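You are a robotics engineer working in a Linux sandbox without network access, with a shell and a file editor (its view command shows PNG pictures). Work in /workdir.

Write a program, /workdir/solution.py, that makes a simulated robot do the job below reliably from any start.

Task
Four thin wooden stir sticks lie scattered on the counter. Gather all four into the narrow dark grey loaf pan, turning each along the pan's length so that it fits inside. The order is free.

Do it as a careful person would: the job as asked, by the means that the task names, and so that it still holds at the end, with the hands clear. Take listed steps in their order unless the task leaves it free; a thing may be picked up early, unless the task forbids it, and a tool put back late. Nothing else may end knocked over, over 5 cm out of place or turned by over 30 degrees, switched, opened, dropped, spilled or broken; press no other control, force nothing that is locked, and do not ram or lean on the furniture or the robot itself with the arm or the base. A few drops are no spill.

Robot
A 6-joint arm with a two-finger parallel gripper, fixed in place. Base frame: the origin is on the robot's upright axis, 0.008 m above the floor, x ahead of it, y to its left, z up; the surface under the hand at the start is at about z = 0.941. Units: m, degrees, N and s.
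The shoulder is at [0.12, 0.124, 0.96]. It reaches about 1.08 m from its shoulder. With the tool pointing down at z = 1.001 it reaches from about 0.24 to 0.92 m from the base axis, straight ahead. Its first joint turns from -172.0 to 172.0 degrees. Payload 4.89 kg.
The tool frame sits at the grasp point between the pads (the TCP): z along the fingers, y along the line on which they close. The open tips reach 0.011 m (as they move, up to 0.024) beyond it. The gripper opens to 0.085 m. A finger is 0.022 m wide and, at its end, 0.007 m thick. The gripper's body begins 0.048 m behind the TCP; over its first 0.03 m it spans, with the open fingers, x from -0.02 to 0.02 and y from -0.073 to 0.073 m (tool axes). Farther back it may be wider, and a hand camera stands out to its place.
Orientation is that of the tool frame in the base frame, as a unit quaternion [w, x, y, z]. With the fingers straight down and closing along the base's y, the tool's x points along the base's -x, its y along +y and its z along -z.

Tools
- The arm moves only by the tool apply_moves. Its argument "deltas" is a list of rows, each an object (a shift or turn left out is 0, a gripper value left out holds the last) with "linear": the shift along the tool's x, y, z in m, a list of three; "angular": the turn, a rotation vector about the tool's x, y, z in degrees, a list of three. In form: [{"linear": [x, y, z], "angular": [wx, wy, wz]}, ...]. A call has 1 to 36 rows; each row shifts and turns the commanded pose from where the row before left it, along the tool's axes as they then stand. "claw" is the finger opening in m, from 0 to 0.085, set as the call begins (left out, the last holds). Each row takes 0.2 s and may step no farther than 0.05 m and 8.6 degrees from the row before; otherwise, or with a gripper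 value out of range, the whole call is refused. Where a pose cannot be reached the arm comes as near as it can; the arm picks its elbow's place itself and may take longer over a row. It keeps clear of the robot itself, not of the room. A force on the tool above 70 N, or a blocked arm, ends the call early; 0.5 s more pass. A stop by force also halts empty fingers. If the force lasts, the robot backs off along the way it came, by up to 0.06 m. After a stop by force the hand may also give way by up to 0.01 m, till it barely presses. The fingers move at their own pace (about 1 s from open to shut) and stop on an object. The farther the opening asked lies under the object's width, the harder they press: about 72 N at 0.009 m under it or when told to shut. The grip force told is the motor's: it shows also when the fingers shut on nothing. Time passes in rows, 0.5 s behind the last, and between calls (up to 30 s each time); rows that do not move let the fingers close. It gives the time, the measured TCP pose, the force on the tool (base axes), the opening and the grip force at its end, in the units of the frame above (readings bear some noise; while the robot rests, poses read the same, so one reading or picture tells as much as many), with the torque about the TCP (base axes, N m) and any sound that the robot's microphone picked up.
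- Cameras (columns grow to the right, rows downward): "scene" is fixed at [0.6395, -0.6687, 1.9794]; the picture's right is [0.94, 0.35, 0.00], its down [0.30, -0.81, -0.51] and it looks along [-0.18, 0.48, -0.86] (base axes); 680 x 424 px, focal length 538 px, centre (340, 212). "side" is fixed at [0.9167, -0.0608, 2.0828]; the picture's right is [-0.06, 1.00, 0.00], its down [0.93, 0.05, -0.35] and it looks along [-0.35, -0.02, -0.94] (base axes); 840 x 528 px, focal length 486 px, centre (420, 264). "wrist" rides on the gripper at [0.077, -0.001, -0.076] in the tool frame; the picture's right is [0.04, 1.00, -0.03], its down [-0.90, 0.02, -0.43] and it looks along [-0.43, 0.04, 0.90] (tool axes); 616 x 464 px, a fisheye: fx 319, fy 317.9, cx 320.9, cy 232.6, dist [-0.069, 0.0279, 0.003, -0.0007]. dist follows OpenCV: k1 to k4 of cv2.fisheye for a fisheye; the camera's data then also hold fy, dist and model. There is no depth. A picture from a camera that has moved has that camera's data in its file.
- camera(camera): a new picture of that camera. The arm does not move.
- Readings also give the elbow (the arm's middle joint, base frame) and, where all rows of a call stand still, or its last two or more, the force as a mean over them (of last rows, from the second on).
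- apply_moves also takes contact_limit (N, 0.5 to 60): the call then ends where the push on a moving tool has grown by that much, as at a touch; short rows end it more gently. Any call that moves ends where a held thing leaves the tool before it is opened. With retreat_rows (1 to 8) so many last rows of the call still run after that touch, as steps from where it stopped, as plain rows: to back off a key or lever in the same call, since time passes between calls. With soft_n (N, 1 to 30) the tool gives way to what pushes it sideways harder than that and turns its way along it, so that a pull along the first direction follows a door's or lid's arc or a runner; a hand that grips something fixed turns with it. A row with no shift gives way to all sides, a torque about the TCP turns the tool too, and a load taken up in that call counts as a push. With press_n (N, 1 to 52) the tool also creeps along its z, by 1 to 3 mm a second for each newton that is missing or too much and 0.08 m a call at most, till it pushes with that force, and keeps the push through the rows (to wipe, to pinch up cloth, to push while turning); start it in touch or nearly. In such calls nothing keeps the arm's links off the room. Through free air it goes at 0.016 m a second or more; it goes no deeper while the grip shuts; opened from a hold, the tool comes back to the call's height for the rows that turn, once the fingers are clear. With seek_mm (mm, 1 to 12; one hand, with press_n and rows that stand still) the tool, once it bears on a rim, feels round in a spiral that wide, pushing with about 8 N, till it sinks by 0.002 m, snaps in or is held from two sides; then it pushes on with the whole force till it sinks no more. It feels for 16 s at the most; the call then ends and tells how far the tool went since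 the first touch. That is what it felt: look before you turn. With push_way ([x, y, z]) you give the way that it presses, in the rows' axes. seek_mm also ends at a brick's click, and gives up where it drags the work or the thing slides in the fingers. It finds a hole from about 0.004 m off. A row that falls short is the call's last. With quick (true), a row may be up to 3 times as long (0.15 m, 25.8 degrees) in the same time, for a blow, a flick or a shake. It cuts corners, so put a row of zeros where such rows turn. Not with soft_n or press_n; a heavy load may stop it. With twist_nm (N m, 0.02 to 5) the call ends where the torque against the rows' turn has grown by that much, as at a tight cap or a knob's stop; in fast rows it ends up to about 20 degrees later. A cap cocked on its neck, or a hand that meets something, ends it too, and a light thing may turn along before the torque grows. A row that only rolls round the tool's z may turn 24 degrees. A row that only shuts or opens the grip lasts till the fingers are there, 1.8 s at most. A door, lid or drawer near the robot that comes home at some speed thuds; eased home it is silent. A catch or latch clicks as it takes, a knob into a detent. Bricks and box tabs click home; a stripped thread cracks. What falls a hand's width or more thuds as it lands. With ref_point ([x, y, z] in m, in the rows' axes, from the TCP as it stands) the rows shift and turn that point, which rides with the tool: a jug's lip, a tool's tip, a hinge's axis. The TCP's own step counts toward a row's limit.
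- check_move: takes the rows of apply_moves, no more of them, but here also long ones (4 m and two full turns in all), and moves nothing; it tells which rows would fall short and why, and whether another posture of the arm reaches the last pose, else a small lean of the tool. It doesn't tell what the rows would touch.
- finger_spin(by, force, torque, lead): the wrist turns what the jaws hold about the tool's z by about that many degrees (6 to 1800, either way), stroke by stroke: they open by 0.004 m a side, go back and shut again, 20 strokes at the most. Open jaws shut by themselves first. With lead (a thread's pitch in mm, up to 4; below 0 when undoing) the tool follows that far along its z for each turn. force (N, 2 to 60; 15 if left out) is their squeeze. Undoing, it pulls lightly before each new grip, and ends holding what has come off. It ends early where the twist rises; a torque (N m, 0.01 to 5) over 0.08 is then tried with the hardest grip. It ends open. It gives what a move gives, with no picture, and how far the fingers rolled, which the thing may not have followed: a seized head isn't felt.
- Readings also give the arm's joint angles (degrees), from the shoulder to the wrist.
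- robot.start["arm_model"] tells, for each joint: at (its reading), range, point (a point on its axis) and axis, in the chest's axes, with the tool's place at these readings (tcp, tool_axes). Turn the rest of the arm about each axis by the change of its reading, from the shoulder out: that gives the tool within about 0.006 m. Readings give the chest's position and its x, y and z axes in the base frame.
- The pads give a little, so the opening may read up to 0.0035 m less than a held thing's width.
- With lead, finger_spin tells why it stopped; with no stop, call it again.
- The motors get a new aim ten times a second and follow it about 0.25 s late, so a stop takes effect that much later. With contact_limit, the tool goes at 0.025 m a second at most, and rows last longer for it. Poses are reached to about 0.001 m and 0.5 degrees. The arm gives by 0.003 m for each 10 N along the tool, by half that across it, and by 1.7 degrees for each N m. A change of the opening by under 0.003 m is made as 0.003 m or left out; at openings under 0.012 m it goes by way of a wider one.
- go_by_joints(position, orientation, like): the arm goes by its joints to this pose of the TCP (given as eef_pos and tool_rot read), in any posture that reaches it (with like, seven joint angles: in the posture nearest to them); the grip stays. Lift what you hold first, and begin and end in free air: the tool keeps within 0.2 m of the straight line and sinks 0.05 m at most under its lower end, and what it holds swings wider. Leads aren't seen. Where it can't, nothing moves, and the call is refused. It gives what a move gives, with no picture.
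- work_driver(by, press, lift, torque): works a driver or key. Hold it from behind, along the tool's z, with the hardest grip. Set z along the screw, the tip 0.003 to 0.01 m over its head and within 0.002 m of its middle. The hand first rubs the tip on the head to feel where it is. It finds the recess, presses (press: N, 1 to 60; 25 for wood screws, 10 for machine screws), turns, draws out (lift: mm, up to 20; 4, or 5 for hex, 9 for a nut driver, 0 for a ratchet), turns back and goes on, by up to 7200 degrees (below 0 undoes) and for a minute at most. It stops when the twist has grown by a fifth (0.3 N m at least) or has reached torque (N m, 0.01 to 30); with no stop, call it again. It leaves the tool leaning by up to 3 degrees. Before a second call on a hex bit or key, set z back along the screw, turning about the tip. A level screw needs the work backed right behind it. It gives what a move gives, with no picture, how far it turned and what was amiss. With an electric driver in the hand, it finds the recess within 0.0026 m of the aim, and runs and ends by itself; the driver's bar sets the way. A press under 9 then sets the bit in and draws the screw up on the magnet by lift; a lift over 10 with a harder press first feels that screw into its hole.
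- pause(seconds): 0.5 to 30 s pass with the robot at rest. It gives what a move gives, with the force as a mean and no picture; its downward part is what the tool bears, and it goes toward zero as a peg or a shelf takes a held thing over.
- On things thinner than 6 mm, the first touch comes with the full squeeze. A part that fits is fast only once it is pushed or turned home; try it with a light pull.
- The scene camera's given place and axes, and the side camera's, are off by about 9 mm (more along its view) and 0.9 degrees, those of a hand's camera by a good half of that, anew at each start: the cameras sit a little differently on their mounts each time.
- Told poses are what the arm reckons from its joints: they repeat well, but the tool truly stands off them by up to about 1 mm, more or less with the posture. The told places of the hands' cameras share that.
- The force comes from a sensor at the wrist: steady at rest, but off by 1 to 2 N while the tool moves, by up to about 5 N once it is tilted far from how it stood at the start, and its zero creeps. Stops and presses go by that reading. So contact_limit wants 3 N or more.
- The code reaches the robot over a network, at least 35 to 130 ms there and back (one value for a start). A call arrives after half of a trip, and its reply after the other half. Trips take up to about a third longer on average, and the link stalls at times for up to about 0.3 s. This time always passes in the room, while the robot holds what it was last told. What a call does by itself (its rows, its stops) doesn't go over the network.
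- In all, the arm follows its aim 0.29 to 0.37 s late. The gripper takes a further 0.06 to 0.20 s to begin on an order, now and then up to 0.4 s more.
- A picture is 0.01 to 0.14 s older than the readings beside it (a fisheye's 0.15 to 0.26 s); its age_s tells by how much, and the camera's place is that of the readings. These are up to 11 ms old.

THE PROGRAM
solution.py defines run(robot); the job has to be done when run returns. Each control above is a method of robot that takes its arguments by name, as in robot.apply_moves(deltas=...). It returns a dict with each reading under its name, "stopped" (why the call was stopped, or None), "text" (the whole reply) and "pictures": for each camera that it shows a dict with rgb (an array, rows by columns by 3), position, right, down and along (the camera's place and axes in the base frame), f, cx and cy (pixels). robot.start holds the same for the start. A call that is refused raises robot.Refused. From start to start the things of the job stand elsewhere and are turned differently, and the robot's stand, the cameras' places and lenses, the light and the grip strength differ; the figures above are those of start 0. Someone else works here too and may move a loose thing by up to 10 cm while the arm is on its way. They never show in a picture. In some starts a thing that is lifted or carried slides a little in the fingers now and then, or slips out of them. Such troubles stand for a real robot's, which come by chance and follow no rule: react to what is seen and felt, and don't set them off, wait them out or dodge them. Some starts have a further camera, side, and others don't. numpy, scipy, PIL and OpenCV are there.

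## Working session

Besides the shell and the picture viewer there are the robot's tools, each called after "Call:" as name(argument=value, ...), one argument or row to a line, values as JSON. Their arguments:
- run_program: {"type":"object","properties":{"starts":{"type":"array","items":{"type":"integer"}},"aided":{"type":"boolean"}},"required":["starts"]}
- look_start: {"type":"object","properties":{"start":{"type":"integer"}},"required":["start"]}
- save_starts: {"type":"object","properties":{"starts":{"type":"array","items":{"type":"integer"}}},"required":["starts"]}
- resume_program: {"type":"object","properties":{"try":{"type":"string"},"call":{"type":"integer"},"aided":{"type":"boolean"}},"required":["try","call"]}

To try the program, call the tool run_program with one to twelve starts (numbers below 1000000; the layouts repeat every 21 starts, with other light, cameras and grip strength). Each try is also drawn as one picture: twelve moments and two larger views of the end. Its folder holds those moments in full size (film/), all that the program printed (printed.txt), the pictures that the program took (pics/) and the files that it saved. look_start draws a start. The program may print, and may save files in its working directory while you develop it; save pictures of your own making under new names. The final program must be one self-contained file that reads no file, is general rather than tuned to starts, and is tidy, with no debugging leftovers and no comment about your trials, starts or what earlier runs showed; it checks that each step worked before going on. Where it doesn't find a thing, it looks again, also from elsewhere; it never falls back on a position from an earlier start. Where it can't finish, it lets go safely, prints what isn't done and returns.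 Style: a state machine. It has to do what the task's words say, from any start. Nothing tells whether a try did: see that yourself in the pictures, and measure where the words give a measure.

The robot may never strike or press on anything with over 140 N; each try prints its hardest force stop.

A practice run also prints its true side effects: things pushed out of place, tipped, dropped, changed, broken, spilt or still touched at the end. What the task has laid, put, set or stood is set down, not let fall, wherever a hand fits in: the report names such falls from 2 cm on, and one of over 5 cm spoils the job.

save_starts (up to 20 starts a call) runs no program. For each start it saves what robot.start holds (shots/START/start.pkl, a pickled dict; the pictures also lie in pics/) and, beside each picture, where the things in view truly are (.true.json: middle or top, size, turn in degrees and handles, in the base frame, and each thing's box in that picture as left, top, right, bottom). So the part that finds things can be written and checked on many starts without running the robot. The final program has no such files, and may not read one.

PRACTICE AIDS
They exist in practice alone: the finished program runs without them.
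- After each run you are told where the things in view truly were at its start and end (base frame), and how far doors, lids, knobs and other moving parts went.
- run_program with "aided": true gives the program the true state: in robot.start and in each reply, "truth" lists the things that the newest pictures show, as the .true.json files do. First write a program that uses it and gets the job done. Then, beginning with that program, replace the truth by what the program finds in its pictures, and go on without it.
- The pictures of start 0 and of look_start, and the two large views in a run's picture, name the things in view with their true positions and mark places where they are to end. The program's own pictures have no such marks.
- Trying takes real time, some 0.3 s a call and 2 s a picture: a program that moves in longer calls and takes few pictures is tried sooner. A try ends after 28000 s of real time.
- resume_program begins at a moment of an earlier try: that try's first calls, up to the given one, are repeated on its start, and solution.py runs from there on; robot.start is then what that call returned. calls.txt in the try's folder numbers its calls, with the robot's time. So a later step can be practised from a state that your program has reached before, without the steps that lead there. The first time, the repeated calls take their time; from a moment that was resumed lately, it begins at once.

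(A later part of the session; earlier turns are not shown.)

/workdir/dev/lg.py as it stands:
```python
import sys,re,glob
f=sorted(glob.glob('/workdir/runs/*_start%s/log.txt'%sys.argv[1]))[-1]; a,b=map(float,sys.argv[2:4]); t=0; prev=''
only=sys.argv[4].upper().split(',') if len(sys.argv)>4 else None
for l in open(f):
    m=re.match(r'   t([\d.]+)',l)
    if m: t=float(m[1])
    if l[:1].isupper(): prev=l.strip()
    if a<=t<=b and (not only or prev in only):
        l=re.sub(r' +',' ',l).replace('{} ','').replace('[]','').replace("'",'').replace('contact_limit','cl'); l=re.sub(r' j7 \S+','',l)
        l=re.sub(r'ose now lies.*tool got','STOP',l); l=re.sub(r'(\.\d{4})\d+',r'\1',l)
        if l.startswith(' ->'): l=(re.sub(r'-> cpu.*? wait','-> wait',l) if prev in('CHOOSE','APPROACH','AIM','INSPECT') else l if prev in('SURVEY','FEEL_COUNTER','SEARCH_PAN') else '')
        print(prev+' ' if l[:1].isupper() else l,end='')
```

```bash
cd /workdir/dev && cat p7_plan.py p8_job.py
```

```text
# ---------------------------------------------------------------- planning

def squeeze(gaps, margin):
    """Cost of gaps: 0 from the margin on, 1 at a touch and 4 at most."""
    return np.clip(1 - gaps / margin, 0, 2) ** 2


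@dataclass
class Grasp:
    pose: np.ndarray
    reach: float                # of the stick, ahead of the fingers
    cost: float


@dataclass
class Planner:
    """Chooses grasps and ways by what they cost in nearness to things, reach and risk."""
    space: Space
    pan: Pan
    stick_length: float
    failed_grasps: list

    @property
    def slant(self):
        """Angle to the pan's length at which a stick goes down to its floor, within reason."""
        return np.clip(np.arccos(min(0.97 * PAN_FLOOR * self.pan.length / self.stick_length, 1)), 5 * DEG, 15 * DEG)

    def centred(self, reach):
        """Whether a hand that holds a stick like this fits into the pan with it."""
        return abs(reach - self.stick_length / 2) < min(0.047, 0.0095 / np.sin(self.slant))

    def crowding(self, poses):
        middles, radii = body(poses)
        near_things = squeeze(self.space.clearance(middles, self.pan) - radii, 0.025).sum(-1)
        near_base = squeeze(norm(poses[..., :2] - SHOULDER[:2]) - 0.25, 0.03)
        return near_things + near_base + 100 * (abs(twist(poses)) > MAX_TWIST)

    def shadow(self, poses, reach):
        """Points on the counter under a held stick."""
        ahead = reach - np.linspace(0, self.stick_length, 7)[:, None]
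        return raised(poses[..., None, :3], self.space.counter.z) + ahead * heading(poses[..., None, 3])

    def grasp(self, stick, others):
        """The best grasp of a stick: near its middle if possible, else near an end to slide it."""
        offsets, sides = (a.ravel() for a in np.meshgrid(np.linspace(-0.42, 0.42, 35) * stick.length, (-1, 1)))
        ahead = sides[:, None] * stick.direction
        points = stick.middle + offsets[:, None] * ahead
        poses = pose_at(points, self.space.counter.z, bearing(ahead))
        reaches = stick.length / 2 - offsets
        costs = (self.crowding(poses) + 3 * lean(poses) / DEG + 4 * ~self.centred(reaches)
                 + 20 * ~self.space.counter.carries(points, 0.01) + ((offsets - 0.01) / 0.1) ** 2
                 + (twist(poses) / 12) ** 2 + 5 * sum(other.distance(points) < 0.026 for other in others)
                 + sum(norm(poses - failed) < 0.02 for failed in self.failed_grasps))
        best = costs.argmin()
        return Grasp(poses[best], reaches[best], costs[best])

    def slide(self, pose, reach, others):
        """Where to slide a gripped stick so that nothing overhangs it and its middle can be gripped."""
        shifts = np.concatenate([[np.zeros(3)]] + [length * heading(np.arange(0, 360, 15) * DEG)
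                                                   for length in np.arange(0.01, 0.125, 0.01)])
        goals = pose + np.pad(shifts, ((0, 0), (0, 1)))
        ways = np.linspace(pose, goals, 6, axis=1)
        points = self.shadow(ways, reach)
        hemmed = squeeze(self.space.clearance(points, self.pan), 0.02).sum(-1) + self.crowding(ways)
        costs = (hemmed.max(-1) + hemmed[:, -1] + 12 * norm(shifts) + 3 * lean(goals) / DEG
                 + sum(other.distance(points).min((1, 2)) < 0.015 for other in others)
                 + 20 * ~self.space.counter.carries(points[:, -1, 3], 0.04))
        if not self.centred(reach):
            middles = points[:, -1, 3] + 0.01 * heading(arm_bearing(goals))
            regrips = pose_at(middles[:, None], pose[2], pose[3] + np.array([0, np.pi]))
            costs += 2 * (self.crowding(regrips) + 3 * lean(regrips) / DEG).min(-1)
        return goals[costs.argmin()]

    def over_pan(self, reach, number):
        """The two poses that hold a stick over the pan's middle; sticks cross in turn."""
        yaws = self.pan.angle + self.slant * (-1) ** number + np.array([0, np.pi])
        points = self.pan.centre + (self.stick_length / 2 - reach) * heading(yaws)
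        return pose_at(points, self.pan.rim_z + OVER_RIM, yaws)

    def carry(self, start, reach, number):
        """Poses that take a held stick to the pan: low, and over bare counter where possible."""
        routes = []
        for goal in self.over_pan(reach, number):
            middle = (start + goal) / 2
            stops = np.vstack([Grid(middle, 0.22, 0.04).points(0).reshape(-1, 3), start[:3]])
            turnings = list(itertools.combinations_with_replacement((start[3], middle[3], goal[3]), 2))
            routes += [[start, [*stop, before], [*stop, after], goal] for stop in stops for before, after in turnings]
        routes = np.array(routes)
        ways = np.linspace(routes[:, :-1], routes[:, 1:], 14, axis=2)
        legs = np.diff(routes, axis=1)
        lengths = np.hypot(norm(legs[..., :2]), 0.2 * legs[..., 3])
        points = self.shadow(ways, reach)
        exposed = ((self.space.clearance(points, self.pan) < 0.02).mean(-1)
                   + 4 * ~self.space.counter.carries(points[..., 3, :], 0.03))
        options = []
        for z in np.linspace(self.pan.rim_z + OVER_RIM, self.space.counter.z + TRAVEL_HEIGHT, 5):
            gaps = self.space.clearance(raised(points, z - 0.01), self.pan)
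            hemmed = self.crowding(raised(ways, z)) + squeeze(gaps, 0.025).sum(-1)
            costs = ((lengths * (1 + 3 * exposed + 5 * hemmed).mean(-1)).sum(-1) + 2 * hemmed.max((1, 2))
                     + self.crowding(raised(routes[:, -1], self.pan.rim_z + OVER_RIM)) + self.inside(routes[:, -1])
                     + 12 * (z - self.pan.rim_z))
            options.append((costs.min(), [*raised(routes[costs.argmin()], z), routes[costs.argmin(), -1]]))
        return min(options, key=lambda option: option[0])[1]

    def inside(self, poses):
        """Cost of going down from these poses to the pan's floor."""
        poses = raised(poses, self.space.counter.z)
        middles, radii = body(poses)
        return 4 * squeeze(self.space.clearance(middles) - radii, 0.025).sum(-1) + lean(poses) / DEG

    def lowest_clear(self, start, goal, z):
        """The lowest height from z on at which the empty hand passes freely between two poses."""
        top = self.space.counter.z + TRAVEL_HEIGHT
        way = np.linspace(start, goal, 40)
        return next((h for h in np.arange(z, top, 0.03) if self.crowding(raised(way, h - 0.04)).max() < 0.05), top)


# ---------------------------------------------------------------- the state machine

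class GiveUp(Exception):
    """The job can't be finished."""


class Job:
    """Each state is a method that returns the next state, or None when the job is done."""

    def __init__(self, robot):
        self.arm = Arm(robot)
        self.visits = collections.Counter()
        self.counter = self.plan = None
        self.waiting = []               # sticks on the counter, apart from the one in work
        self.stick = self.grasp = None  # the one in work
        self.placed = 0
        self.wood_seen = 0.0            # in the pan, at the last look

    def work(self):
        state = self.find_counter
        while state:
            name = state.__name__
            self.visits[name] += 1
            if self.visits[name] > MAX_VISITS.get(name, 24):
                raise GiveUp(f"no progress in the step '{name}'")
            state = state()

    # Getting to know the place

    def find_counter(self):
        z = self.arm.pose[2] + 0.09
        self.move(raised(self.arm.pose, z))
        for direction in np.array([0, -40, 40]) * DEG:
            row = SHOULDER + 0.45 * heading(direction) + np.outer((0.08, 0, -0.08), heading(direction + np.pi / 2))
            views = self.tour(pose_at(row, z, direction + np.pi))
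            level, spots = calibrate(views, counter_level(views), 0.02)
            if len(spots) >= MIN_SPOTS:
                self.counter = Counter(level, views, spots)
                return self.survey
        raise GiveUp("no counter in sight")

    def survey(self):
        z = self.counter.z + TRAVEL_HEIGHT
        self.move(raised(self.arm.pose, z), claw=0.085)
        stops = []
        for radius, twisted in SURVEYS[1 - self.visits["survey"] % 2]:
            ring = SHOULDER + radius * heading(np.arange(-3, 4) * 0.26 / radius)
            ring = ring[self.counter.carries(ring, -0.1)]
            stops += list(pose_at(ring, z, arm_bearing(ring) + np.pi + twisted))
        if not self.take_stock(self.tour(stops), self.counter.z):
            return self.survey
        return self.choose

    def feel_counter(self):
        """Touch the counter beside a stick, and read the survey again with that true height."""
        self.travel(raised(self.grasp.pose, self.counter.z + LOOK_HEIGHT))
        if not self.touch_down(0.025):
            raise GiveUp("the counter is not where it seems to be")
        z = self.arm.pose[2]
        self.move(raised(self.arm.pose, z + LOOK_HEIGHT))
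        return self.choose if self.take_stock(self.counter.views, z) else self.survey

    # Taking a stick

    def choose(self):
        if not self.waiting:
            return None if self.placed >= STICK_COUNT else self.survey
        grasps = [self.plan.grasp(stick, [other for other in self.waiting if other is not stick])
                  for stick in self.waiting]
        easiest = np.argmin([grasp.cost for grasp in grasps])
        self.stick, self.grasp = self.waiting.pop(easiest), grasps[easiest]
        return self.approach if self.visits["feel_counter"] else self.feel_counter

    def approach(self):
        self.travel(raised(self.grasp.pose, self.counter.z + LOOK_HEIGHT))
        stick = self.see_stick()
        if stick is None:
            return self.search_stick
        planned = self.grasp.pose
        self.stick, self.grasp = stick, self.plan.grasp(stick, self.waiting)
        return self.descend if norm(self.grasp.pose - planned) < 0.04 else self.approach

    def descend(self):
        if not self.touch_down(0.006):
            self.plan.failed_grasps.append(self.grasp.pose)
            self.waiting.append(self.stick)
            return self.search_pan
        stick = self.see_stick()
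        moved = stick is not None and stick.free.any() and norm(stick.middle - self.stick.middle) > 0.012
        return self.approach if moved else self.grip

    def grip(self):
        """The fingers close while they bear on the counter, or they would ride over the stick."""
        width = STICK_SLENDERNESS * self.plan.stick_length
        self.arm.fingers(width + 0.0035, press=0.001)
        for lying_width in (width, width / 2):
            self.arm.fingers(lying_width - 0.0015)
            if self.arm.holding:
                return self.slide
        self.plan.failed_grasps.append(self.grasp.pose)
        self.arm.fingers(STRADDLE, press=-0.003)
        return self.approach

    def slide(self):
        """Draw the stick clear of its neighbours; if it is held by an end, leave it there."""
        start = self.arm.pose
        goal = self.plan.slide(start, self.grasp.reach, self.waiting)
        for pose in (start, goal):
            if not self.bring(raised(pose, start[2] + 0.003), step=0.01):
                return self.search_stick
        if self.plan.centred(self.grasp.reach):
            return self.carry
        self.arm.fingers(STRADDLE, press=0.002)
        self.waiting.append(Stick(self.stick.ends + (goal - start)[:3], self.stick.free))
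        return self.choose

    # Putting it into the pan

    def carry(self):
        if self.bring(*self.plan.carry(self.arm.pose, self.grasp.reach, self.placed), step=0.03):
            return self.aim
        return self.search_stick

    def aim(self):
        view = self.arm.look()
        pan = follow_pan(view, self.plan.pan)
        if pan is None:
            return self.search_pan
        self.plan.pan = pan
        self.grasp.reach = held_reach(view, self.grasp.reach)
        return self.lower

    def lower(self):
        above = min(self.plan.over_pan(self.grasp.reach, self.placed), key=lambda pose: norm(pose - self.arm.pose))
        if not self.bring(above, raised(above, self.counter.z + 0.003), step=0.004, contact_limit=3):
            return self.search_stick
        if self.arm.pose[2] < self.plan.pan.rim_z - 0.008:
            return self.release
        return self.search_pan if self.bring(above, step=0.01) else self.search_stick

    def release(self):
        self.arm.fingers(0.015, press=-0.001)
        self.move(raised(self.arm.pose, self.plan.pan.rim_z + 0.03), step=0.015)
        return self.inspect

    def inspect(self):
        """Look straight into the pan: the stick has to lie within the rim."""
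        yaw = self.arm.pose[3]
        self.travel(pose_at(self.plan.pan.centre - CAMERA_AHEAD * heading(yaw), self.counter.z + 0.22, yaw))
        view = self.arm.look()
        self.plan.pan = follow_pan(view, self.plan.pan) or self.plan.pan
        wood, crossings = wood_in_pan(view, self.plan.pan)
        self.wood_seen, self.crossings = wood, crossings
        self.placed += 1
        return self.choose

    # Looking for what is missing

    def search_stick(self):
        views = self.look_around(self.stick.middle)
        found = [stick.completed(self.plan.stick_length, self.stick.middle)
                 for stick in find_sticks(views, self.counter, self.plan.pan)]
        new = [stick for stick in found if not any(stick.overlaps(other) for other in self.waiting)]
        self.waiting += new
        return self.inspect if not new and self.plan.pan.outside(self.stick.middle) < 0.05 else self.choose

    def search_pan(self):
        pan = find_pan(self.look_around(self.plan.pan.centre), self.counter, self.plan.pan.length)
        if pan is None:
            return self.search_pan
        self.plan.pan = pan
        return self.carry if self.arm.holding else self.choose

    # Steps that several states share

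    def move(self, *poses, **options):
        if not self.arm.go(*poses, **options):
            raise GiveUp(f"the arm was stopped: {self.arm.reading['stopped']}")

    def bring(self, *poses, **options):
        """Move with a stick in the hand. Returns whether it is still there."""
        self.arm.go(*poses, **options)
        self.stick = Stick(self.plan.shadow(self.arm.pose, self.grasp.reach)[[0, -1]], self.stick.free)
        return self.arm.holding

    def travel(self, goal):
        """Take the empty hand up, across and down to a pose."""
        start = self.arm.pose
        z = self.plan.lowest_clear(start, goal, goal[2])
        if start[2] < z:
            self.move(raised(start, z), step=0.025)
        self.move(raised(goal, z), goal, claw=OPEN)

    def tour(self, poses):
        """Take a picture at each pose, the nearest first."""
        poses, views = list(poses), []
        while poses:
            self.move(poses.pop(np.argmin(norm((poses - self.arm.pose) * (1, 1, 1, 0.3)))))
            views.append(self.arm.look())
        return views

    def look_around(self, place):
        """Three pictures from high around a place, from other sides each time."""
        z = self.counter.z + TRAVEL_HEIGHT
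        self.move(raised(self.arm.pose, z), step=0.025)
        points = place + 0.08 * heading(self.visits.total() + np.array([0, 120, 240]) * DEG)
        outward = (points - SHOULDER) * (1, 1, 0)
        points = SHOULDER + unit(outward) * np.clip(norm(outward), 0.34, 0.76)[:, None]
        return self.tour(pose_at(points, z, arm_bearing(points) + np.pi))

    def touch_down(self, doubt):
        """Lower the fingers around the stick. Returns whether they met the counter in due place."""
        pose, z = self.grasp.pose, self.counter.z
        self.move(raised(pose, self.arm.pose[2]), raised(pose, self.plan.pan.rim_z + OVER_RIM), step=0.02,
                  claw=STRADDLE)
        return (self.arm.go(raised(pose, z + doubt), step=0.005, contact_limit=5)
                and not self.arm.go(raised(pose, z - doubt), step=0.001, contact_limit=4))

    def see_stick(self):
        view = self.arm.look()
        stick = trace_stick(view, self.stick, self.counter)
        return stick and stick.completed(self.plan.stick_length, view.position)

    def take_stock(self, views, z):
        """Find counter, pan, sticks and free space in a survey. Returns whether that worked."""
        z, spots = calibrate(views, z, 1e-4 if self.visits["feel_counter"] else 0.02)
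        if len(spots) < MIN_SPOTS:
            return False
        counter = Counter(z, views, spots)
        pan = find_pan(views, counter)
        sticks = find_sticks(views, counter, pan)[:STICK_COUNT] if pan else []
        if not sticks:
            return False
        length = np.median([stick.length for stick in sticks if stick.free.all()]
                           or [max(stick.length for stick in sticks)])
        self.counter = counter
        self.plan = Planner(Space(counter, pan), pan, length, [])
        self.waiting = [stick.completed(length, SHOULDER) for stick in sticks]
        return True


def run(robot):
    job = Job(robot)
    try:
        job.work()
        print("All four sticks lie in the pan.")
    except (GiveUp, robot.Refused) as reason:
        print(f"Not done: {STICK_COUNT - job.placed} of the sticks are not in the pan ({reason}).")
```

```bash
cd /workdir/dev && cat x_deep.py && ls ../runs && python - <<'E'
import re
for l in open('/workdir/runs/010_start12/log.txt'):
    pass
E
cat ../runs/010_start12/printed.txt; ls ../runs/010_start12
```

```text
def run(robot):
    arm=Arm(robot); LOG=open('log.txt','w'); send=arm.send
    def send2(rows,**o):
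        ok=send(rows,**o); r=arm.reading; LOG.write('%.1f n%d %s %s %s %s %s %s\n'%(r['time'],len(rows),o,arm.pose.round(4),r['ft_force'],r['gripper_width'],r['grasp_force'],r['stopped'])); LOG.flush(); return ok
    arm.send=send2
    T=robot.camera(camera='scene')['truth']; pan=[t for t in T if t['name']=='loaf pan'][0]; z,rim=pan['foot_top_z']
    def near(T,p): return min((t for t in T if t['name']=='stir stick'),key=lambda t:norm(np.array(t['centre'])-p[:3]))
    def best(c,h,yaw): P=pose_at(np.array(c),h,np.radians(yaw+np.array([0,180]))); return P[abs(twist(P)).argmin()]
    def rel():
        t=near(arm.reading['truth'],arm.pose); d=(np.array(t['centre'])-arm.pose[:3])@arm.turn.as_matrix()*1e3; return '%.0f,%.0f,%d'%(d[0],d[2],t['tilt']-90)
    home=np.array(min((t for t in T if t['name']=='stir stick'),key=lambda t:t['centre'][1])['centre']); last=home
    for k in range(14):
        t=near(robot.camera(camera='scene' if k==0 else 'wrist')['truth'],last); w=.031*max(t['size']); deep=t['centre'][2]>rim-.005
        if not deep and norm((np.array(t['centre'])-pan['centre'])[:2])<.14: t=near(robot.camera(camera='scene')['truth'],home)
        p=best(t['centre'],z,t['yaw']+90); H=rim+.02
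        arm.go(raised(p,z+.14 if k else z+.25),raised(p,rim-.012 if deep else z+.008),step=.025,claw=.02)
        if not deep: arm.go(raised(p,z-.006),step=.001,contact_limit=4); arm.fingers(w+.0035,press=.001)
        arm.fingers(w-.0015); o=[arm.reading['grasp_force'],rel()]; q=best(pan['centre'],H,pan['yaw'])
        if deep: arm.go(raised(p,H),raised(p+(np.r_[home,p[3]-.7]-p)*.8,H),step=.03); o.append(rel())
        if arm.holding: arm.go(raised(arm.pose,H),q,step=.03); robot.camera(camera='wrist'); o.append(rel())
        if arm.holding: arm.go(raised(q,rim-(.011 if deep else -.001)),step=.005,contact_limit=4); o.append(rel())
        print('deep' if deep else 'tip','held' if arm.holding else 'LOST',*o); last=arm.pose
        arm.fingers(.02); arm.go(raised(arm.pose,z+.16),claw=.03)
003_start12
004_start12
004_start3
004_start6
005_start16
005_start3
005_start6
006_start0
006_start12
006_start13
006_start17
007_start12
008_start12
009_start1
009_start10
009_start14
009_start16
009_start19
009_start2
009_start3
009_start4
009_start5
009_start6
009_start8
009_start9
010_start12
010_start2
011_start12
011_start2
012_start12
All four sticks lie in the pan.
INIT choose approach descend grip slide carry search_stick choose approach descend grip slide carry search_stick choose approach descend grip slide carry search_stick choose approach descend grip slide carry search_stick choose approach descend grip slide carry search_stick OK choose approach descend grip approach search_stick choose approach descend grip slide carry search_stick OK choose approach descend search_pan choose approach search_stick choose approach approach descend search_pan choose approach descend grip slide choose approach search_stick choose approach search_stick inspect choose survey survey choose approach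 descend approach descend grip slide carry aim lower release inspect choose
calls.txt
data.pkl
film
film.png
log.txt
pics
printed.txt
solution.py
```

```bash
cd /workdir/dev && sed -i "s#f=sorted(glob.glob('/workdir/runs/\*_start%s/log.txt'%sys.argv\[1\]))\[-1\]#f=sorted(glob.glob('/workdir/runs/%s_start%s/log.txt'%((['*']+sys.argv[1].split(':'))[-2],sys.argv[1].split(':')[-1])))[-1]#" lg.py && python lg.py 010:12 100 330 | cut -c1-200
```

```text
 t103.6 n18 {cl: 5} [ 0.4337 -0.2605 0.8558 2.5822] F [-0.2, -0.3, 0.0] w 0.0199 0.1 
 t106.1 n15 {cl: 4} [ 0.4325 -0.2602 0.8496 2.5759] F [0.6, -0.1, 0.6] w 0.0199 0.0 STOP 
 pic 17
GRIP  t107.8 n1 {claw: 0.0095} [ 0.4329 -0.26 0.8498 2.5759] F [0.9, 0.8, 3.0] w 0.0101 0.7 
 t109.4 n1 {claw: 0.0045} [ 0.4329 -0.2599 0.8497 2.5759] F [1.0, -0.4, 2.9] w 0.0059 28.3 
SLIDE  t110.8 n3 [ 0.4331 -0.2601 0.8517 2.5759] F [0.7, 0.0, 0.0] w 0.0059 28.8 
 t113.0 n7 [ 0.3931 -0.2598 0.8524 2.5759] F [0.8, 0.0, 0.1] w 0.0059 28.9 
CARRY  t117.4 n21 [ 0.5682 -0.0859 0.933 3.7528] F [-0.5, -0.2, -0.5] w 0.0038 0.0 ng left the tool; the commanded pose is now the measured one [heard: thud]
SEARCH_STICK  t120.8 n13 [ 0.5678 -0.086 1.1996 3.7528] F [0.5, -0.5, -0.7] w 0.0038 0.0 
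 t123.6 n10 [ 0.6019 -0.0044 1.1999 2.8849] F [0.6, -0.6, 0.1] w 0.0038 0.1 
 pic 18
 t125.7 n6 [ 0.629 -0.1403 1.1991 2.6691] F [0.1, 0.6, -0.1] w 0.0038 0.0 
 pic 19
 t127.7 n6 [ 0.4976 -0.0957 1.2 2.6215] F [0.4, -0.2, 0.2] w 0.0038 0.1 
 pic 20
CHOOSE  -> wait 3 placed 0 stick [ 0.4094 -0.3783 0.8517] [ True True] grasp [ 0.407 -0.3641 0.8497 1.739 ] reach 0.0830 cost 0.00 wood 0 0
APPROACH  t131.2 n12 {claw: 0.03} [ 0.4065 -0.3645 1.01 1.7393] F [0.5, 0.0, 0.3] w 0.0301 0.0 
 pic 21
 -> wait 3 placed 0 stick [ 0.4103 -0.3787 0.8517] [ True True] grasp [ 0.4071 -0.3597 0.8497 1.7391] reach 0.0782 cost 0.01 wood 0 0
DESCEND  t133.6 n7 {claw: 0.02} [ 0.4073 -0.3599 0.9324 1.7393] F [-0.2, 0.1, 0.6] w 0.0199 0.1 
 t138.0 n18 {cl: 5} [ 0.4074 -0.3598 0.8558 1.7393] F [0.3, -0.1, 0.2] w 0.0199 0.0 
 t140.6 n15 {cl: 4} [ 0.4074 -0.3597 0.8497 1.7393] F [0.3, -1.0, 0.7] w 0.0199 0.0 STOP 
 pic 22
GRIP  t142.4 n1 {claw: 0.0095} [ 0.4069 -0.3597 0.8498 1.7393] F [-1.6, -0.1, 2.8] w 0.0101 0.6 
 t143.8 n1 {claw: 0.0045} [ 0.4068 -0.3596 0.8497 1.7393] F [-0.2, -0.2, 2.5] w 0.0059 28.7 
SLIDE  t145.2 n3 [ 0.4068 -0.3596 0.8519 1.7393] F [-0.2, -0.3, -0.7] w 0.0059 29.0 
 t146.6 n3 [ 0.4069 -0.36 0.8526 1.7393] F [-0.2, -0.3, -0.4] w 0.0059 28.7 
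CARRY  t150.8 n22 [ 0.5375 -0.1484 0.9328 0.7967] F [0.0, -0.9, 0.1] w 0.0038 0.2 ng left the tool; the commanded pose is now the measured one 
SEARCH_STICK  t154.2 n13 [ 0.5373 -0.148 1.1995 0.7967] F [0.8, -0.3, -0.4] w 0.0038 0.0 
 t158.0 n15 [ 0.4758 -0.2252 1.1995 2.3575] F [0.6, -0.5, -0.5] w 0.0038 0.1 
 pic 23
 t160.1 n6 [ 0.6031 -0.1731 1.2004 2.5968] F [-0.1, -0.1, -0.1] w 0.0038 0.0 
 pic 24
 t162.2 n6 [ 0.4941 -0.0883 1.1992 2.6279] F [0.5, -0.8, 0.2] w 0.0038 0.0 
 pic 25
CHOOSE  -> wait 3 placed 0 stick [0.7285 0.056 0.8517] [ True True] grasp [0.7216 0.0627 0.8497 2.3724] reach 0.0879 cost 0.00 wood 0 0
APPROACH  t165.6 n12 {claw: 0.03} [0.7208 0.0636 1.0089 2.3772] F [-0.2, -0.3, 0.3] w 0.0301 0.2 
 pic 26
 -> wait 3 placed 0 stick [0.7293 0.0568 0.8517] [ True True] grasp [0.7224 0.0635 0.8497 2.3724] reach 0.0879 cost 0.00 wood 0 0
DESCEND  t167.9 n7 {claw: 0.02} [0.722 0.0631 0.9324 2.3683] F [0.0, -0.6, 0.8] w 0.0199 0.1 
 t172.3 n18 {cl: 5} [0.7223 0.0626 0.8561 2.3728] F [0.4, -0.2, 0.3] w 0.0199 0.1 
 t175.2 n15 {cl: 4} [0.7226 0.0636 0.8493 2.3728] F [0.6, -0.3, 0.9] w 0.0199 0.1 STOP 
 pic 27
GRIP  t176.9 n1 {claw: 0.0095} [0.7222 0.0634 0.8495 2.3728] F [-0.7, -0.9, 3.5] w 0.0101 0.1 
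 t178.3 n1 {claw: 0.0045} [0.7224 0.064 0.8494 2.3728] F [0.0, -1.0, 3.0] w 0.0059 28.9 
SLIDE  t179.7 n3 [0.7227 0.064 0.8515 2.3728] F [0.7, -0.2, 0.0] w 0.0059 28.7 
 t181.1 n3 [0.7223 0.0638 0.8526 2.3728] F [0.1, -0.1, -0.1] w 0.0059 28.7 
CARRY  t187.1 n26 [ 0.6142 -0.023 0.9322 0.6682] F [0.3, -0.7, -0.4] w 0.0038 0.1 ng left the tool; the commanded pose is now the measured one [heard: thud]
SEARCH_STICK  t190.5 n13 [ 0.6145 -0.0231 1.1994 0.6682] F [-0.4, -0.6, 0.7] w 0.0038 0.1 
 t195.1 n19 [ 0.6117 -0.1091 1.1995 2.704 ] F [0.7, -0.7, 0.0] w 0.0038 0.0 
 pic 28
 t197.1 n6 [0.5346 0.0071 1.2 2.8708] F [0.1, -0.9, -0.2] w 0.0038 0.1 
 pic 29
 t199.2 n6 [0.6739 0.0151 1.1981 2.9452] F [0.1, -0.5, -0.2] w 0.0038 0.0 
 pic 30
CHOOSE  -> wait 3 placed 0 stick [ 0.4945 -0.2178 0.8517] [ True True] grasp [ 0.4993 -0.2094 0.8497 1.0468] reach 0.0879 cost 0.01 wood 0 0
APPROACH  t204.1 n19 {claw: 0.03} [ 0.4997 -0.2094 1.0097 1.0455] F [0.1, -0.2, 0.6] w 0.0301 0.0 
 pic 31
 -> wait 3 placed 0 stick [ 0.4951 -0.2175 0.8517] [ True True] grasp [ 0.4999 -0.2092 0.8497 1.0427] reach 0.0879 cost 0.01 wood 0 0
DESCEND  t206.4 n7 {claw: 0.02} [ 0.5 -0.2096 0.9327 1.0455] F [0.1, -0.6, 0.3] w 0.0199 0.1 
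 t210.8 n18 {cl: 5} [ 0.5003 -0.2097 0.8564 1.0455] F [0.7, -0.1, 0.4] w 0.0199 0.1 
 t213.4 n15 {cl: 4} [ 0.5 -0.2094 0.8496 1.04 ] F [0.3, -0.3, 0.3] w 0.0199 0.0 STOP 
 pic 32
GRIP  t215.2 n1 {claw: 0.0095} [ 0.4999 -0.2093 0.8497 1.04 ] F [-0.6, 0.4, 2.7] w 0.0101 0.7 
 t216.8 n1 {claw: 0.0045} [ 0.4999 -0.2094 0.8496 1.04 ] F [0.2, -0.5, 2.3] w 0.0059 28.8 
SLIDE  t218.2 n3 [ 0.5001 -0.2096 0.8519 1.04 ] F [0.1, -0.4, -0.3] w 0.0059 29.3 
 t219.5 n3 [ 0.5001 -0.2096 0.8518 1.04 ] F [0.1, -0.3, -0.3] w 0.0059 28.2 
CARRY  t222.8 n17 [ 0.5968 -0.1274 0.9337 0.6707] F [0.5, -0.4, -0.4] w 0.0049 0.1 ng left the tool; the commanded pose is now the measured one 
SEARCH_STICK  t226.2 n13 [ 0.597 -0.1273 1.1995 0.6707] F [0.5, -0.3, 0.0] w 0.0049 0.0 
 t230.6 n18 [ 0.5117 -0.1535 1.1996 2.5278] F [0.6, -0.4, -0.1] w 0.0049 0.1 
 pic 33
 t232.7 n6 [ 0.6447 -0.1901 1.1995 2.6075] F [0.5, -0.3, 0.0] w 0.0049 0.2 
 pic 34
 t234.7 n6 [ 0.6109 -0.0565 1.1994 2.7939] F [0.5, -0.4, -0.1] w 0.0049 0.1 
 pic 35
CHOOSE  -> wait 3 placed 0 stick [ 0.5413 -0.1453 0.8517] [ True True] grasp [ 0.5345 -0.152 0.8497 3.9201] reach 0.0879 cost 0.01 wood 0 0
APPROACH  t238.4 n13 {claw: 0.03} [ 0.535 -0.1529 1.0105 3.9186] F [0.5, 0.2, 0.9] w 0.0301 0.0 
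 pic 36
 -> wait 3 placed 0 stick [ 0.541 -0.1442 0.8517] [ True True] grasp [ 0.5307 -0.1543 0.8497 3.9194] reach 0.0830 cost 0.02 wood 0 0
DESCEND  t240.7 n7 {claw: 0.02} [ 0.5303 -0.1549 0.9325 3.923 ] F [-0.4, 0.0, 0.1] w 0.0199 0.0 
 t245.1 n18 {cl: 5} [ 0.5305 -0.1548 0.8556 3.9238] F [0.5, -0.9, 0.3] w 0.0199 0.1 
 t247.7 n14 {cl: 4} [ 0.5306 -0.1547 0.8495 3.9238] F [0.0, 0.0, 0.6] w 0.0199 0.0 STOP 
 pic 37
GRIP  t249.4 n1 {claw: 0.0095} [ 0.5307 -0.1549 0.8496 3.9212] F [0.0, -0.7, 2.8] w 0.0101 0.4 
 t250.6 n1 {claw: 0.0045} [ 0.5306 -0.1548 0.8495 3.9212] F [-0.1, -0.5, 2.5] w 0.0059 28.6 
SLIDE  t252.0 n3 [ 0.5306 -0.1548 0.8518 3.9212] F [0.3, -0.6, 0.1] w 0.0059 29.0 
 t253.4 n3 [ 0.5306 -0.1548 0.8518 3.9212] F [0.5, -0.4, 0.0] w 0.0059 28.4 
CARRY  t258.0 n14 [ 0.5564 -0.0185 0.9336 3.806 ] F [-0.1, -0.5, 0.0] w 0.0059 28.2 
AIM  pic 38
 -> wait 3 placed 0 stick [ 0.5678 -0.0096 0.8497] [ True True] grasp [ 0.5307 -0.1543 0.8497 3.9194] reach 0.0835 cost 0.02 wood 0 0
LOWER  t261.7 n24 {cl: 3} [ 0.5566 -0.0189 0.8868 3.7996] F [0.4, -0.2, 0.1] w 0.0059 28.8 STOP 
RELEASE  t263.4 n1 {claw: 0.015} [ 0.5565 -0.0186 0.888 3.7996] F [0.3, -0.1, -0.3] w 0.0147 0.1 
 t265.4 n6 [ 0.5562 -0.0178 0.9451 3.7996] F [0.2, -0.1, -0.3] w 0.0147 0.0 
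INSPECT  t267.6 n7 [ 0.5557 -0.0182 1.0692 3.7996] F [0.2, -0.7, -0.6] w 0.0147 0.1 
 t269.6 n6 {claw: 0.03} [0.628 0.0381 1.0706 3.7971] F [0.0, -0.3, 0.5] w 0.0301 0.1 
 pic 39
 -> wait 3 placed 1 stick [ 0.5676 -0.0104 0.8497] [ True True] grasp [ 0.5307 -0.1543 0.8497 3.9194] reach 0.0835 cost 0.02 wood 1529 0
CHOOSE  -> wait 2 placed 1 stick [0.8117 0.1837 0.8517] [ True True] grasp [0.8117 0.1837 0.8497 4.4941] reach 0.0975 cost 0.02 wood 1529 0
APPROACH  t272.4 n10 {claw: 0.03} [0.8122 0.1835 1.0093 4.497 ] F [0.0, 0.0, -0.1] w 0.0301 0.1 
 pic 40
 -> wait 2 placed 1 stick [0.8112 0.1848 0.8517] [ True True] grasp [0.8101 0.1801 0.8497 4.4946] reach 0.0927 cost 0.01 wood 1529 0
DESCEND  t274.7 n7 {claw: 0.02} [0.8096 0.1803 0.9327 4.497 ] F [-0.5, -0.4, 0.4] w 0.0199 0.1 
 t279.1 n18 {cl: 5} [0.8097 0.1804 0.8562 4.487 ] F [-0.5, -0.8, 0.1] w 0.0199 0.2 
 t282.0 n15 {cl: 4} [0.8096 0.18 0.8492 4.497 ] F [-0.1, -0.1, 0.8] w 0.0199 0.1 STOP 
 pic 41
GRIP  t283.7 n1 {claw: 0.0095} [0.8095 0.18 0.8493 4.497 ] F [-0.7, 0.0, 3.0] w 0.0101 0.6 
 t285.6 n1 {claw: 0.0045} [0.8099 0.18 0.8492 4.497 ] F [1.2, -0.6, 3.1] w 0.0046 0.0 
 t286.8 n1 {claw: 0.0015} [0.8096 0.1801 0.8489 4.497 ] F [-0.9, -0.2, 2.0] w 0.0 24.0 
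 t287.8 n1 {claw: 0.02} [0.8096 0.1801 0.8509 4.497 ] F [0.1, 0.2, -0.4] w 0.0199 0.1 
APPROACH  t290.4 n9 [0.8091 0.1803 1.0097 4.497 ] F [0.2, -0.3, -0.7] w 0.0199 0.1 
 t292.0 n4 {claw: 0.03} [0.8102 0.18 1.0097 4.497 ] F [0.1, -0.3, -0.3] w 0.0301 0.1 
 pic 42
 -> wait 2 placed 1 stick [0.8112 0.1848 0.8517] [ True True] grasp [0.8101 0.1801 0.8497 4.4946] reach 0.0927 cost 0.01 wood 1529 0
SEARCH_STICK  t294.9 n10 [0.8096 0.1793 1.2002 4.4983] F [0.6, -0.4, 0.1] w 0.0301 0.2 
 t298.2 n13 [0.7414 0.2239 1.1999 3.2657] F [0.5, -0.4, 0.4] w 0.0301 0.1 
 pic 43
 t299.9 n4 [0.7932 0.2017 1.1999 3.2336] F [0.2, -0.4, -0.3] w 0.0301 0.1 
 pic 44
 t301.8 n5 [0.8117 0.1054 1.2 3.1056] F [0.4, 0.2, -0.4] w 0.0301 0.1 
 pic 45
CHOOSE  -> wait 2 placed 1 stick [ 0.6794 -0.0737 0.8517] [ True True] grasp [ 0.6525 -0.094 0.8497 3.7891] reach 0.0638 cost 0.19 wood 1529 0
APPROACH  t305.4 n13 {claw: 0.03} [ 0.6521 -0.0944 1.0101 3.7864] F [0.1, -0.4, 0.1] w 0.0301 0.0 
 pic 46
 -> wait 2 placed 1 stick [ 0.6799 -0.0727 0.8517] [ True True] grasp [ 0.653 -0.093 0.8497 3.7899] reach 0.0638 cost 0.21 wood 1529 0
DESCEND  t307.7 n7 {claw: 0.02} [ 0.6536 -0.0928 0.9325 3.7845] F [-0.3, 0.2, 0.0] w 0.0199 0.1 
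 t312.1 n18 {cl: 5} [ 0.6537 -0.0927 0.8563 3.7933] F [0.1, 0.0, 0.1] w 0.0199 0.1 
 t314.8 n15 {cl: 4} [ 0.6526 -0.0935 0.8496 3.7933] F [0.2, -0.2, 0.4] w 0.0199 0.2 STOP 
 pic 47
GRIP  t316.6 n1 {claw: 0.0095} [ 0.6524 -0.0933 0.8497 3.7933] F [-1.1, 0.8, 2.7] w 0.0101 0.5 
 t318.2 n1 {claw: 0.0045} [ 0.6525 -0.0934 0.8496 3.7908] F [-0.3, -0.4, 2.8] w 0.0028 24.5 
SLIDE  t319.6 n3 [ 0.6526 -0.0934 0.8516 3.7908] F [-0.1, -0.2, 0.3] w 0.0028 24.6 
 t321.1 n4 [ 0.6552 -0.1032 0.8525 3.7933] F [0.3, 0.5, -0.4] w 0.0028 24.8 
CARRY  t324.9 n15 [ 0.5611 -0.0561 0.9328 3.2717] F [0.2, -0.5, 0.5] w 0.0035 0.1 ng left the tool; the commanded pose is now the measured one 
SEARCH_STICK  t328.3 n13 [ 0.5612 -0.0561 1.2001 3.2717] F [-0.3, -0.7, 0.0] w 0.0035 0.1 
```

```bash
cd /workdir/dev && python lg.py 010:12 330 620 choose,approach,descend,grip,slide,carry,aim,lower,inspect,search_pan | grep -v "n[0-9]* \[.* 1\.\(19\|20\)" | cut -c1-170; python lg.py 010:12 330 620 survey | grep -e "->"| cut -c1-250
```

```text
CHOOSE  -> wait 2 placed 1 stick [0.8618 0.2147 0.8517] [ True True] grasp [0.867 0.2382 0.8497 1.3509] reach 0.0734 cost 1.02 wood 1529 0
APPROACH  t339.3 n20 {claw: 0.03} [0.8668 0.2384 1.0103 1.3498] F [-0.1, -0.5, 0.1] w 0.0297 0.0 
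 pic 51
 -> wait 2 placed 1 stick [0.8631 0.2159 0.8517] [ True True] grasp [0.8694 0.2441 0.8497 1.3502] reach 0.0686 cost 1.08 wood 1529 0
DESCEND  t341.7 n7 {claw: 0.02} [0.8694 0.2436 0.933 1.3498] F [-0.2, -0.9, 0.1] w 0.0196 0.1 
 t346.1 n18 {cl: 5} [0.8696 0.2435 0.8563 1.3498] F [-0.4, -0.6, 0.1] w 0.0196 0.2 
 t348.6 n15 {cl: 4} [0.87 0.2435 0.8491 1.3498] F [-0.3, -0.6, 0.8] w 0.0196 0.1 STOP 
 pic 52
GRIP  t350.4 n1 {claw: 0.0095} [0.8702 0.2434 0.8493 1.3498] F [0.3, -0.8, 2.8] w 0.0095 0.5 
 t351.8 n1 {claw: 0.0045} [0.87 0.2435 0.8492 1.3498] F [-0.1, -0.3, 2.9] w 0.0059 29.0 
SLIDE  t353.2 n3 [0.8699 0.2437 0.8513 1.3498] F [0.2, -0.8, 0.0] w 0.0059 28.3 
 t354.9 n4 [0.8506 0.2485 0.852 1.3498] F [0.2, -0.5, -0.6] w 0.0059 28.8 
CARRY  t361.1 n22 [ 0.5964 -0.0059 0.9315 0.1321] F [0.0, 0.1, 0.7] w 0.0059 28.1 
AIM  pic 53
 -> wait 2 placed 1 stick [ 0.5678 -0.0097 0.8497] [ True True] grasp [0.8694 0.2441 0.8497 1.3502] reach 0.0701 cost 1.08 wood 1529 0
LOWER  t365.1 n24 {cl: 3} [ 0.594 -0.0063 0.8837 0.1442] F [0.3, -1.0, 0.2] w 0.0059 28.7 STOP 
INSPECT  t370.9 n7 [ 0.5935 -0.006 1.0698 0.1442] F [0.0, -0.6, -0.3] w 0.0147 0.1 
 t373.0 n6 {claw: 0.03} [ 0.4904 -0.0212 1.0696 0.1442] F [-0.1, -0.1, -0.1] w 0.0301 0.0 
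 pic 54
 -> wait 2 placed 2 stick [ 0.5669 -0.0102 0.8497] [ True True] grasp [0.8694 0.2441 0.8497 1.3502] reach 0.0701 cost 1.08 wood 2047 0
CHOOSE  -> wait 1 placed 2 stick [ 0.611 -0.0684 0.8517] [ True True] grasp [ 0.6441 -0.0623 0.8497 0.182 ] reach 0.0638 cost 4.35 wood 2047 0
APPROACH  t375.4 n8 {claw: 0.03} [ 0.6433 -0.0624 1.0088 0.1842] F [-0.4, 0.6, -0.2] w 0.0301 0.0 
 pic 55
 -> wait 1 placed 2 stick [ 0.61 -0.0685 0.8517] [ True True] grasp [ 0.6432 -0.0627 0.8497 0.1718] reach 0.0638 cost 4.33 wood 2047 0
DESCEND  t377.7 n7 {claw: 0.02} [ 0.6428 -0.0623 0.9331 0.1762] F [-0.2, -0.3, 0.8] w 0.0199 0.0 
 t381.2 n18 {cl: 5} [ 0.6437 -0.0622 0.8746 0.1703] F [0.1, -0.5, 1.4] w 0.0199 0.0 STOP 
 pic 56
 pic 57
 pic 58
 -> cpu 0.3 z 0.8497 pan [ 0.5663 -0.0098 0.8497] 23.5 0.2044 L 0.195 wait 2 placed 2 stick [ 0.61 -0.0685 0.8517] [ True True] grasp [ 0.6432 -0.0627 0.8497 0.1718] reac
CHOOSE  -> wait 1 placed 2 stick [ 0.61 -0.0685 0.8517] [ True True] grasp [ 0.6432 -0.0627 0.8497 3.3134] reach 0.1312 cost 4.27 wood 2047 0
APPROACH  t397.9 n9 {claw: 0.03} [ 0.6423 -0.0629 1.0101 3.3099] F [-0.5, -0.1, -0.1] w 0.0301 0.0 
 pic 59
 -> wait 1 placed 2 stick [ 0.61 -0.0685 0.8517] [ True True] grasp [ 0.6432 -0.0627 0.8497 3.3134] reach 0.1312 cost 4.27 wood 2047 0
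CHOOSE  -> wait 1 placed 2 stick [ 0.6414 -0.063 0.8517] [ True True] grasp [ 0.6746 -0.0571 0.8497 0.176 ] reach 0.0638 cost 2.50 wood 2047 0
APPROACH  t412.8 n24 {claw: 0.03} [ 0.6741 -0.0578 1.0097 0.1723] F [0.2, -1.0, -0.1] w 0.0301 0.0 
 pic 63
 -> wait 1 placed 2 stick [ 0.6103 -0.0681 0.8517] [ True True] grasp [ 0.6436 -0.0624 0.8497 3.3112] reach 0.1312 cost 4.31 wood 2047 0
APPROACH  t419.4 n29 {claw: 0.03} [ 0.6436 -0.0625 1.0094 3.3077] F [0.0, -0.5, 0.7] w 0.0301 0.0 
 pic 64
 -> wait 1 placed 2 stick [ 0.6113 -0.068 0.8517] [ True True] grasp [ 0.6445 -0.062 0.8497 3.3221] reach 0.1312 cost 4.32 wood 2047 0
DESCEND  t421.7 n7 {claw: 0.02} [ 0.6441 -0.0615 0.9331 3.3258] F [-0.1, -0.2, 0.1] w 0.0199 0.1 
 t425.2 n18 {cl: 5} [ 0.6439 -0.0615 0.8751 3.3258] F [-0.1, -1.1, 1.0] w 0.0199 0.1 STOP 
 pic 65
 pic 66
 t435.1 n6 [ 0.5428 -0.0868 1.2 2.6875] F [-0.6, -0.4, -0.1] w 0.0199 0.1 
 pic 67
 -> cpu 0.3 z 0.8497 pan [ 0.5664 -0.0098 0.8497] 23.6 0.2044 L 0.195 wait 2 placed 2 stick [ 0.6113 -0.068 0.8517] [ True True] grasp [ 0.6445 -0.062 0.8497 3.3221] reac
CHOOSE  -> wait 1 placed 2 stick [ 0.5277 -0.0872 0.8517] [ True True] grasp [ 0.4566 -0.1169 0.8497 3.5374] reach 0.0204 cost 4.50 wood 2047 0
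APPROACH  t438.1 n10 {claw: 0.03} [ 0.456 -0.1165 1.0103 3.536 ] F [0.0, -0.7, 0.1] w 0.0301 0.2 
 pic 68
 -> wait 1 placed 2 stick [ 0.5285 -0.0865 0.8517] [ True True] grasp [ 0.4526 -0.1172 0.8497 3.5261] reach 0.0156 cost 4.52 wood 2047 0
DESCEND  t440.4 n7 {claw: 0.02} [ 0.4524 -0.1177 0.9326 3.5301] F [0.2, -0.6, 0.0] w 0.0199 0.1 
 t444.8 n18 {cl: 5} [ 0.4529 -0.1178 0.8561 3.5301] F [0.2, -0.5, 0.5] w 0.0199 0.2 
 t447.2 n15 {cl: 4} [ 0.4529 -0.1175 0.8498 3.5219] F [-0.1, -0.3, 0.9] w 0.0199 0.2 STOP 
 pic 69
GRIP  t449.0 n1 {claw: 0.0095} [ 0.4531 -0.1178 0.8499 3.5219] F [-0.2, -1.2, 3.4] w 0.0101 0.6 
 t450.2 n1 {claw: 0.0045} [ 0.4523 -0.1176 0.8498 3.5219] F [-0.3, -0.4, 3.3] w 0.0059 28.8 
SLIDE  t451.6 n3 [ 0.4524 -0.1178 0.8518 3.5219] F [-0.5, 0.2, -0.4] w 0.0059 29.2 
 t453.8 n7 [ 0.4656 -0.1656 0.8528 3.5219] F [0.0, 0.0, 0.7] w 0.0059 28.4 
 t455.5 n1 {claw: 0.02} [ 0.4654 -0.1657 0.8506 3.5219] F [0.1, -0.5, 0.3] w 0.0199 0.0 
CHOOSE  -> wait 1 placed 2 stick [ 0.5546 -0.1835 0.8497] [ True True] grasp [ 0.5456 -0.1871 0.8497 3.5219] reach 0.0879 cost 0.01 wood 2047 0
APPROACH  t458.1 n9 [ 0.4654 -0.1653 1.0099 3.5219] F [0.3, -0.1, -0.5] w 0.0199 0.1 
 t460.1 n6 {claw: 0.03} [ 0.5452 -0.1873 1.0092 3.5219] F [-0.5, -0.5, 0.1] w 0.0301 0.2 
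 pic 70
 -> wait 1 placed 2 stick [ 0.5546 -0.1835 0.8497] [ True True] grasp [ 0.5456 -0.1871 0.8497 3.5219] reach 0.0879 cost 0.01 wood 2047 0
CHOOSE  -> wait 0 placed 2 stick [ 0.6113 -0.068 0.8517] [ True True] grasp [ 0.6445 -0.062 0.8497 0.1805] reach 0.0638 cost 5.22 wood 2047 0
APPROACH  t475.1 n21 {claw: 0.03} [ 0.6453 -0.0626 1.0091 0.1842] F [0.0, -0.4, 0.8] w 0.0301 0.0 
 pic 74
 -> wait 0 placed 2 stick [ 0.6113 -0.068 0.8517] [ True True] grasp [ 0.6445 -0.062 0.8497 0.1805] reach 0.0638 cost 5.22 wood 2047 0
INSPECT  t489.9 n7 {claw: 0.03} [ 0.6405 -0.0285 1.0704 2.9011] F [-0.6, 0.0, 0.4] w 0.0301 0.1 
 pic 78
 -> wait 0 placed 3 stick [ 0.6113 -0.068 0.8517] [ True True] grasp [ 0.6445 -0.062 0.8497 0.1805] reach 0.0638 cost 5.22 wood 2190 0
CHOOSE  -> wait 0 placed 3 stick [ 0.6113 -0.068 0.8517] [ True True] grasp [ 0.6445 -0.062 0.8497 0.1805] reach 0.0638 cost 5.22 wood 2190 0
CHOOSE  -> wait 0 placed 3 stick [ 0.5256 -0.1443 0.8517] [ True False] grasp [ 0.5034 -0.1524 0.8497 3.4938] reach 0.0563 cost 0.37 wood 2190 0
APPROACH  t553.0 n18 {claw: 0.03} [ 0.5037 -0.1518 1.0077 3.4933] F [0.0, 0.2, 0.1] w 0.0304 0.0 
 pic 95
 -> wait 0 placed 3 stick [ 0.5252 -0.143 0.8517] [ True True] grasp [ 0.5029 -0.1511 0.8497 3.4917] reach 0.0563 cost 0.45 wood 2190 0
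DESCEND  t555.2 n7 {claw: 0.02} [ 0.5031 -0.1509 0.9329 3.4933] F [0.2, -0.5, 0.6] w 0.0196 0.0 
 t559.6 n18 {cl: 5} [ 0.503 -0.1507 0.8563 3.4933] F [0.2, 0.0, 0.4] w 0.0196 0.1 
 t562.1 n15 {cl: 4} [ 0.5029 -0.1507 0.8498 3.4933] F [-0.5, -0.4, 0.6] w 0.0196 0.1 STOP 
 pic 96
APPROACH  t564.8 n9 [ 0.5025 -0.1503 1.0097 3.4834] F [-0.4, 0.2, -0.1] w 0.0196 0.0 
 t566.3 n4 {claw: 0.03} [ 0.5031 -0.1508 1.0097 3.4913] F [-0.1, -0.3, 0.0] w 0.0297 0.1 
 pic 97
 -> wait 0 placed 3 stick [ 0.5251 -0.1429 0.8517] [ True True] grasp [ 0.5029 -0.1511 0.8497 3.4909] reach 0.0563 cost 0.45 wood 2190 0
DESCEND  t568.6 n7 {claw: 0.02} [ 0.5024 -0.1517 0.9319 3.4933] F [0.0, -0.8, -0.3] w 0.0196 0.0 
 t573.0 n18 {cl: 5} [ 0.5026 -0.1513 0.8558 3.4913] F [-0.2, -0.9, 0.0] w 0.0196 0.0 
 t575.5 n15 {cl: 4} [ 0.503 -0.1512 0.8497 3.4913] F [-0.6, -0.2, 0.7] w 0.0196 0.0 STOP 
 pic 98
GRIP  t577.3 n1 {claw: 0.0084} [ 0.5031 -0.1514 0.8498 3.4913] F [-0.8, -0.4, 3.6] w 0.0091 0.0 
 t578.6 n1 {claw: 0.0034} [ 0.5032 -0.1515 0.8498 3.4913] F [-0.1, -0.8, 3.0] w 0.0059 21.1 
SLIDE  t580.0 n3 [ 0.5022 -0.1514 0.8518 3.4913] F [-0.4, -0.1, 0.2] w 0.0059 21.3 
 t582.0 n6 [ 0.511 -0.1802 0.8528 3.4933] F [0.0, 0.0, -0.1] w 0.0059 21.3 
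CARRY  t586.6 n14 [ 0.5442 -0.0181 0.9331 3.465 ] F [0.7, -0.8, 0.5] w 0.0059 21.2 
AIM  pic 99
 -> wait 0 placed 3 stick [ 0.5667 -0.0106 0.8497] [ True True] grasp [ 0.5029 -0.1511 0.8497 3.4909] reach 0.0578 cost 0.45 wood 2190 0
LOWER  t591.2 n24 {cl: 3} [ 0.5445 -0.0168 0.8728 3.465 ] F [0.1, -0.6, 0.8] w 0.0059 21.4 STOP 
INSPECT  t597.3 n7 [ 0.5433 -0.0163 1.0694 3.465 ] F [0.2, -0.3, -0.3] w 0.0147 0.1 
 t599.3 n6 {claw: 0.03} [0.6392 0.0151 1.0702 3.465 ] F [0.2, -0.7, 0.5] w 0.0301 0.1 
 pic 100
 -> wait 0 placed 4 stick [ 0.5655 -0.0097 0.8497] [ True True] grasp [ 0.5029 -0.1511 0.8497 3.4909] reach 0.0578 cost 0.45 wood 3646 7
CHOOSE  -> wait 0 placed 4 stick [ 0.5655 -0.0097 0.8497] [ True True] grasp [ 0.5029 -0.1511 0.8497 3.4909] reach 0.0578 cost 0.45 wood 3646 7
 -> cpu 4.1 z 0.8497 pan [ 0.5662 -0.0095 0.8497] 23.4 0.2044 L 0.195 wait 0 placed 3 stick [ 0.6113 -0.068 0.8517] [ True True] grasp [ 0.6445 -0.062 0.8497 0.1805] reach 0.0638 cost 5.22 wood 2190 0
 -> cpu 4.4 z 0.8497 pan [ 0.5658 -0.0101 0.8497] 23.6 0.2046 L 0.16 wait 1 placed 3 stick [ 0.6113 -0.068 0.8517] [ True True] grasp [ 0.6445 -0.062 0.8497 0.1805] reach 0.0638 cost 5.22 wood 2190 0
```

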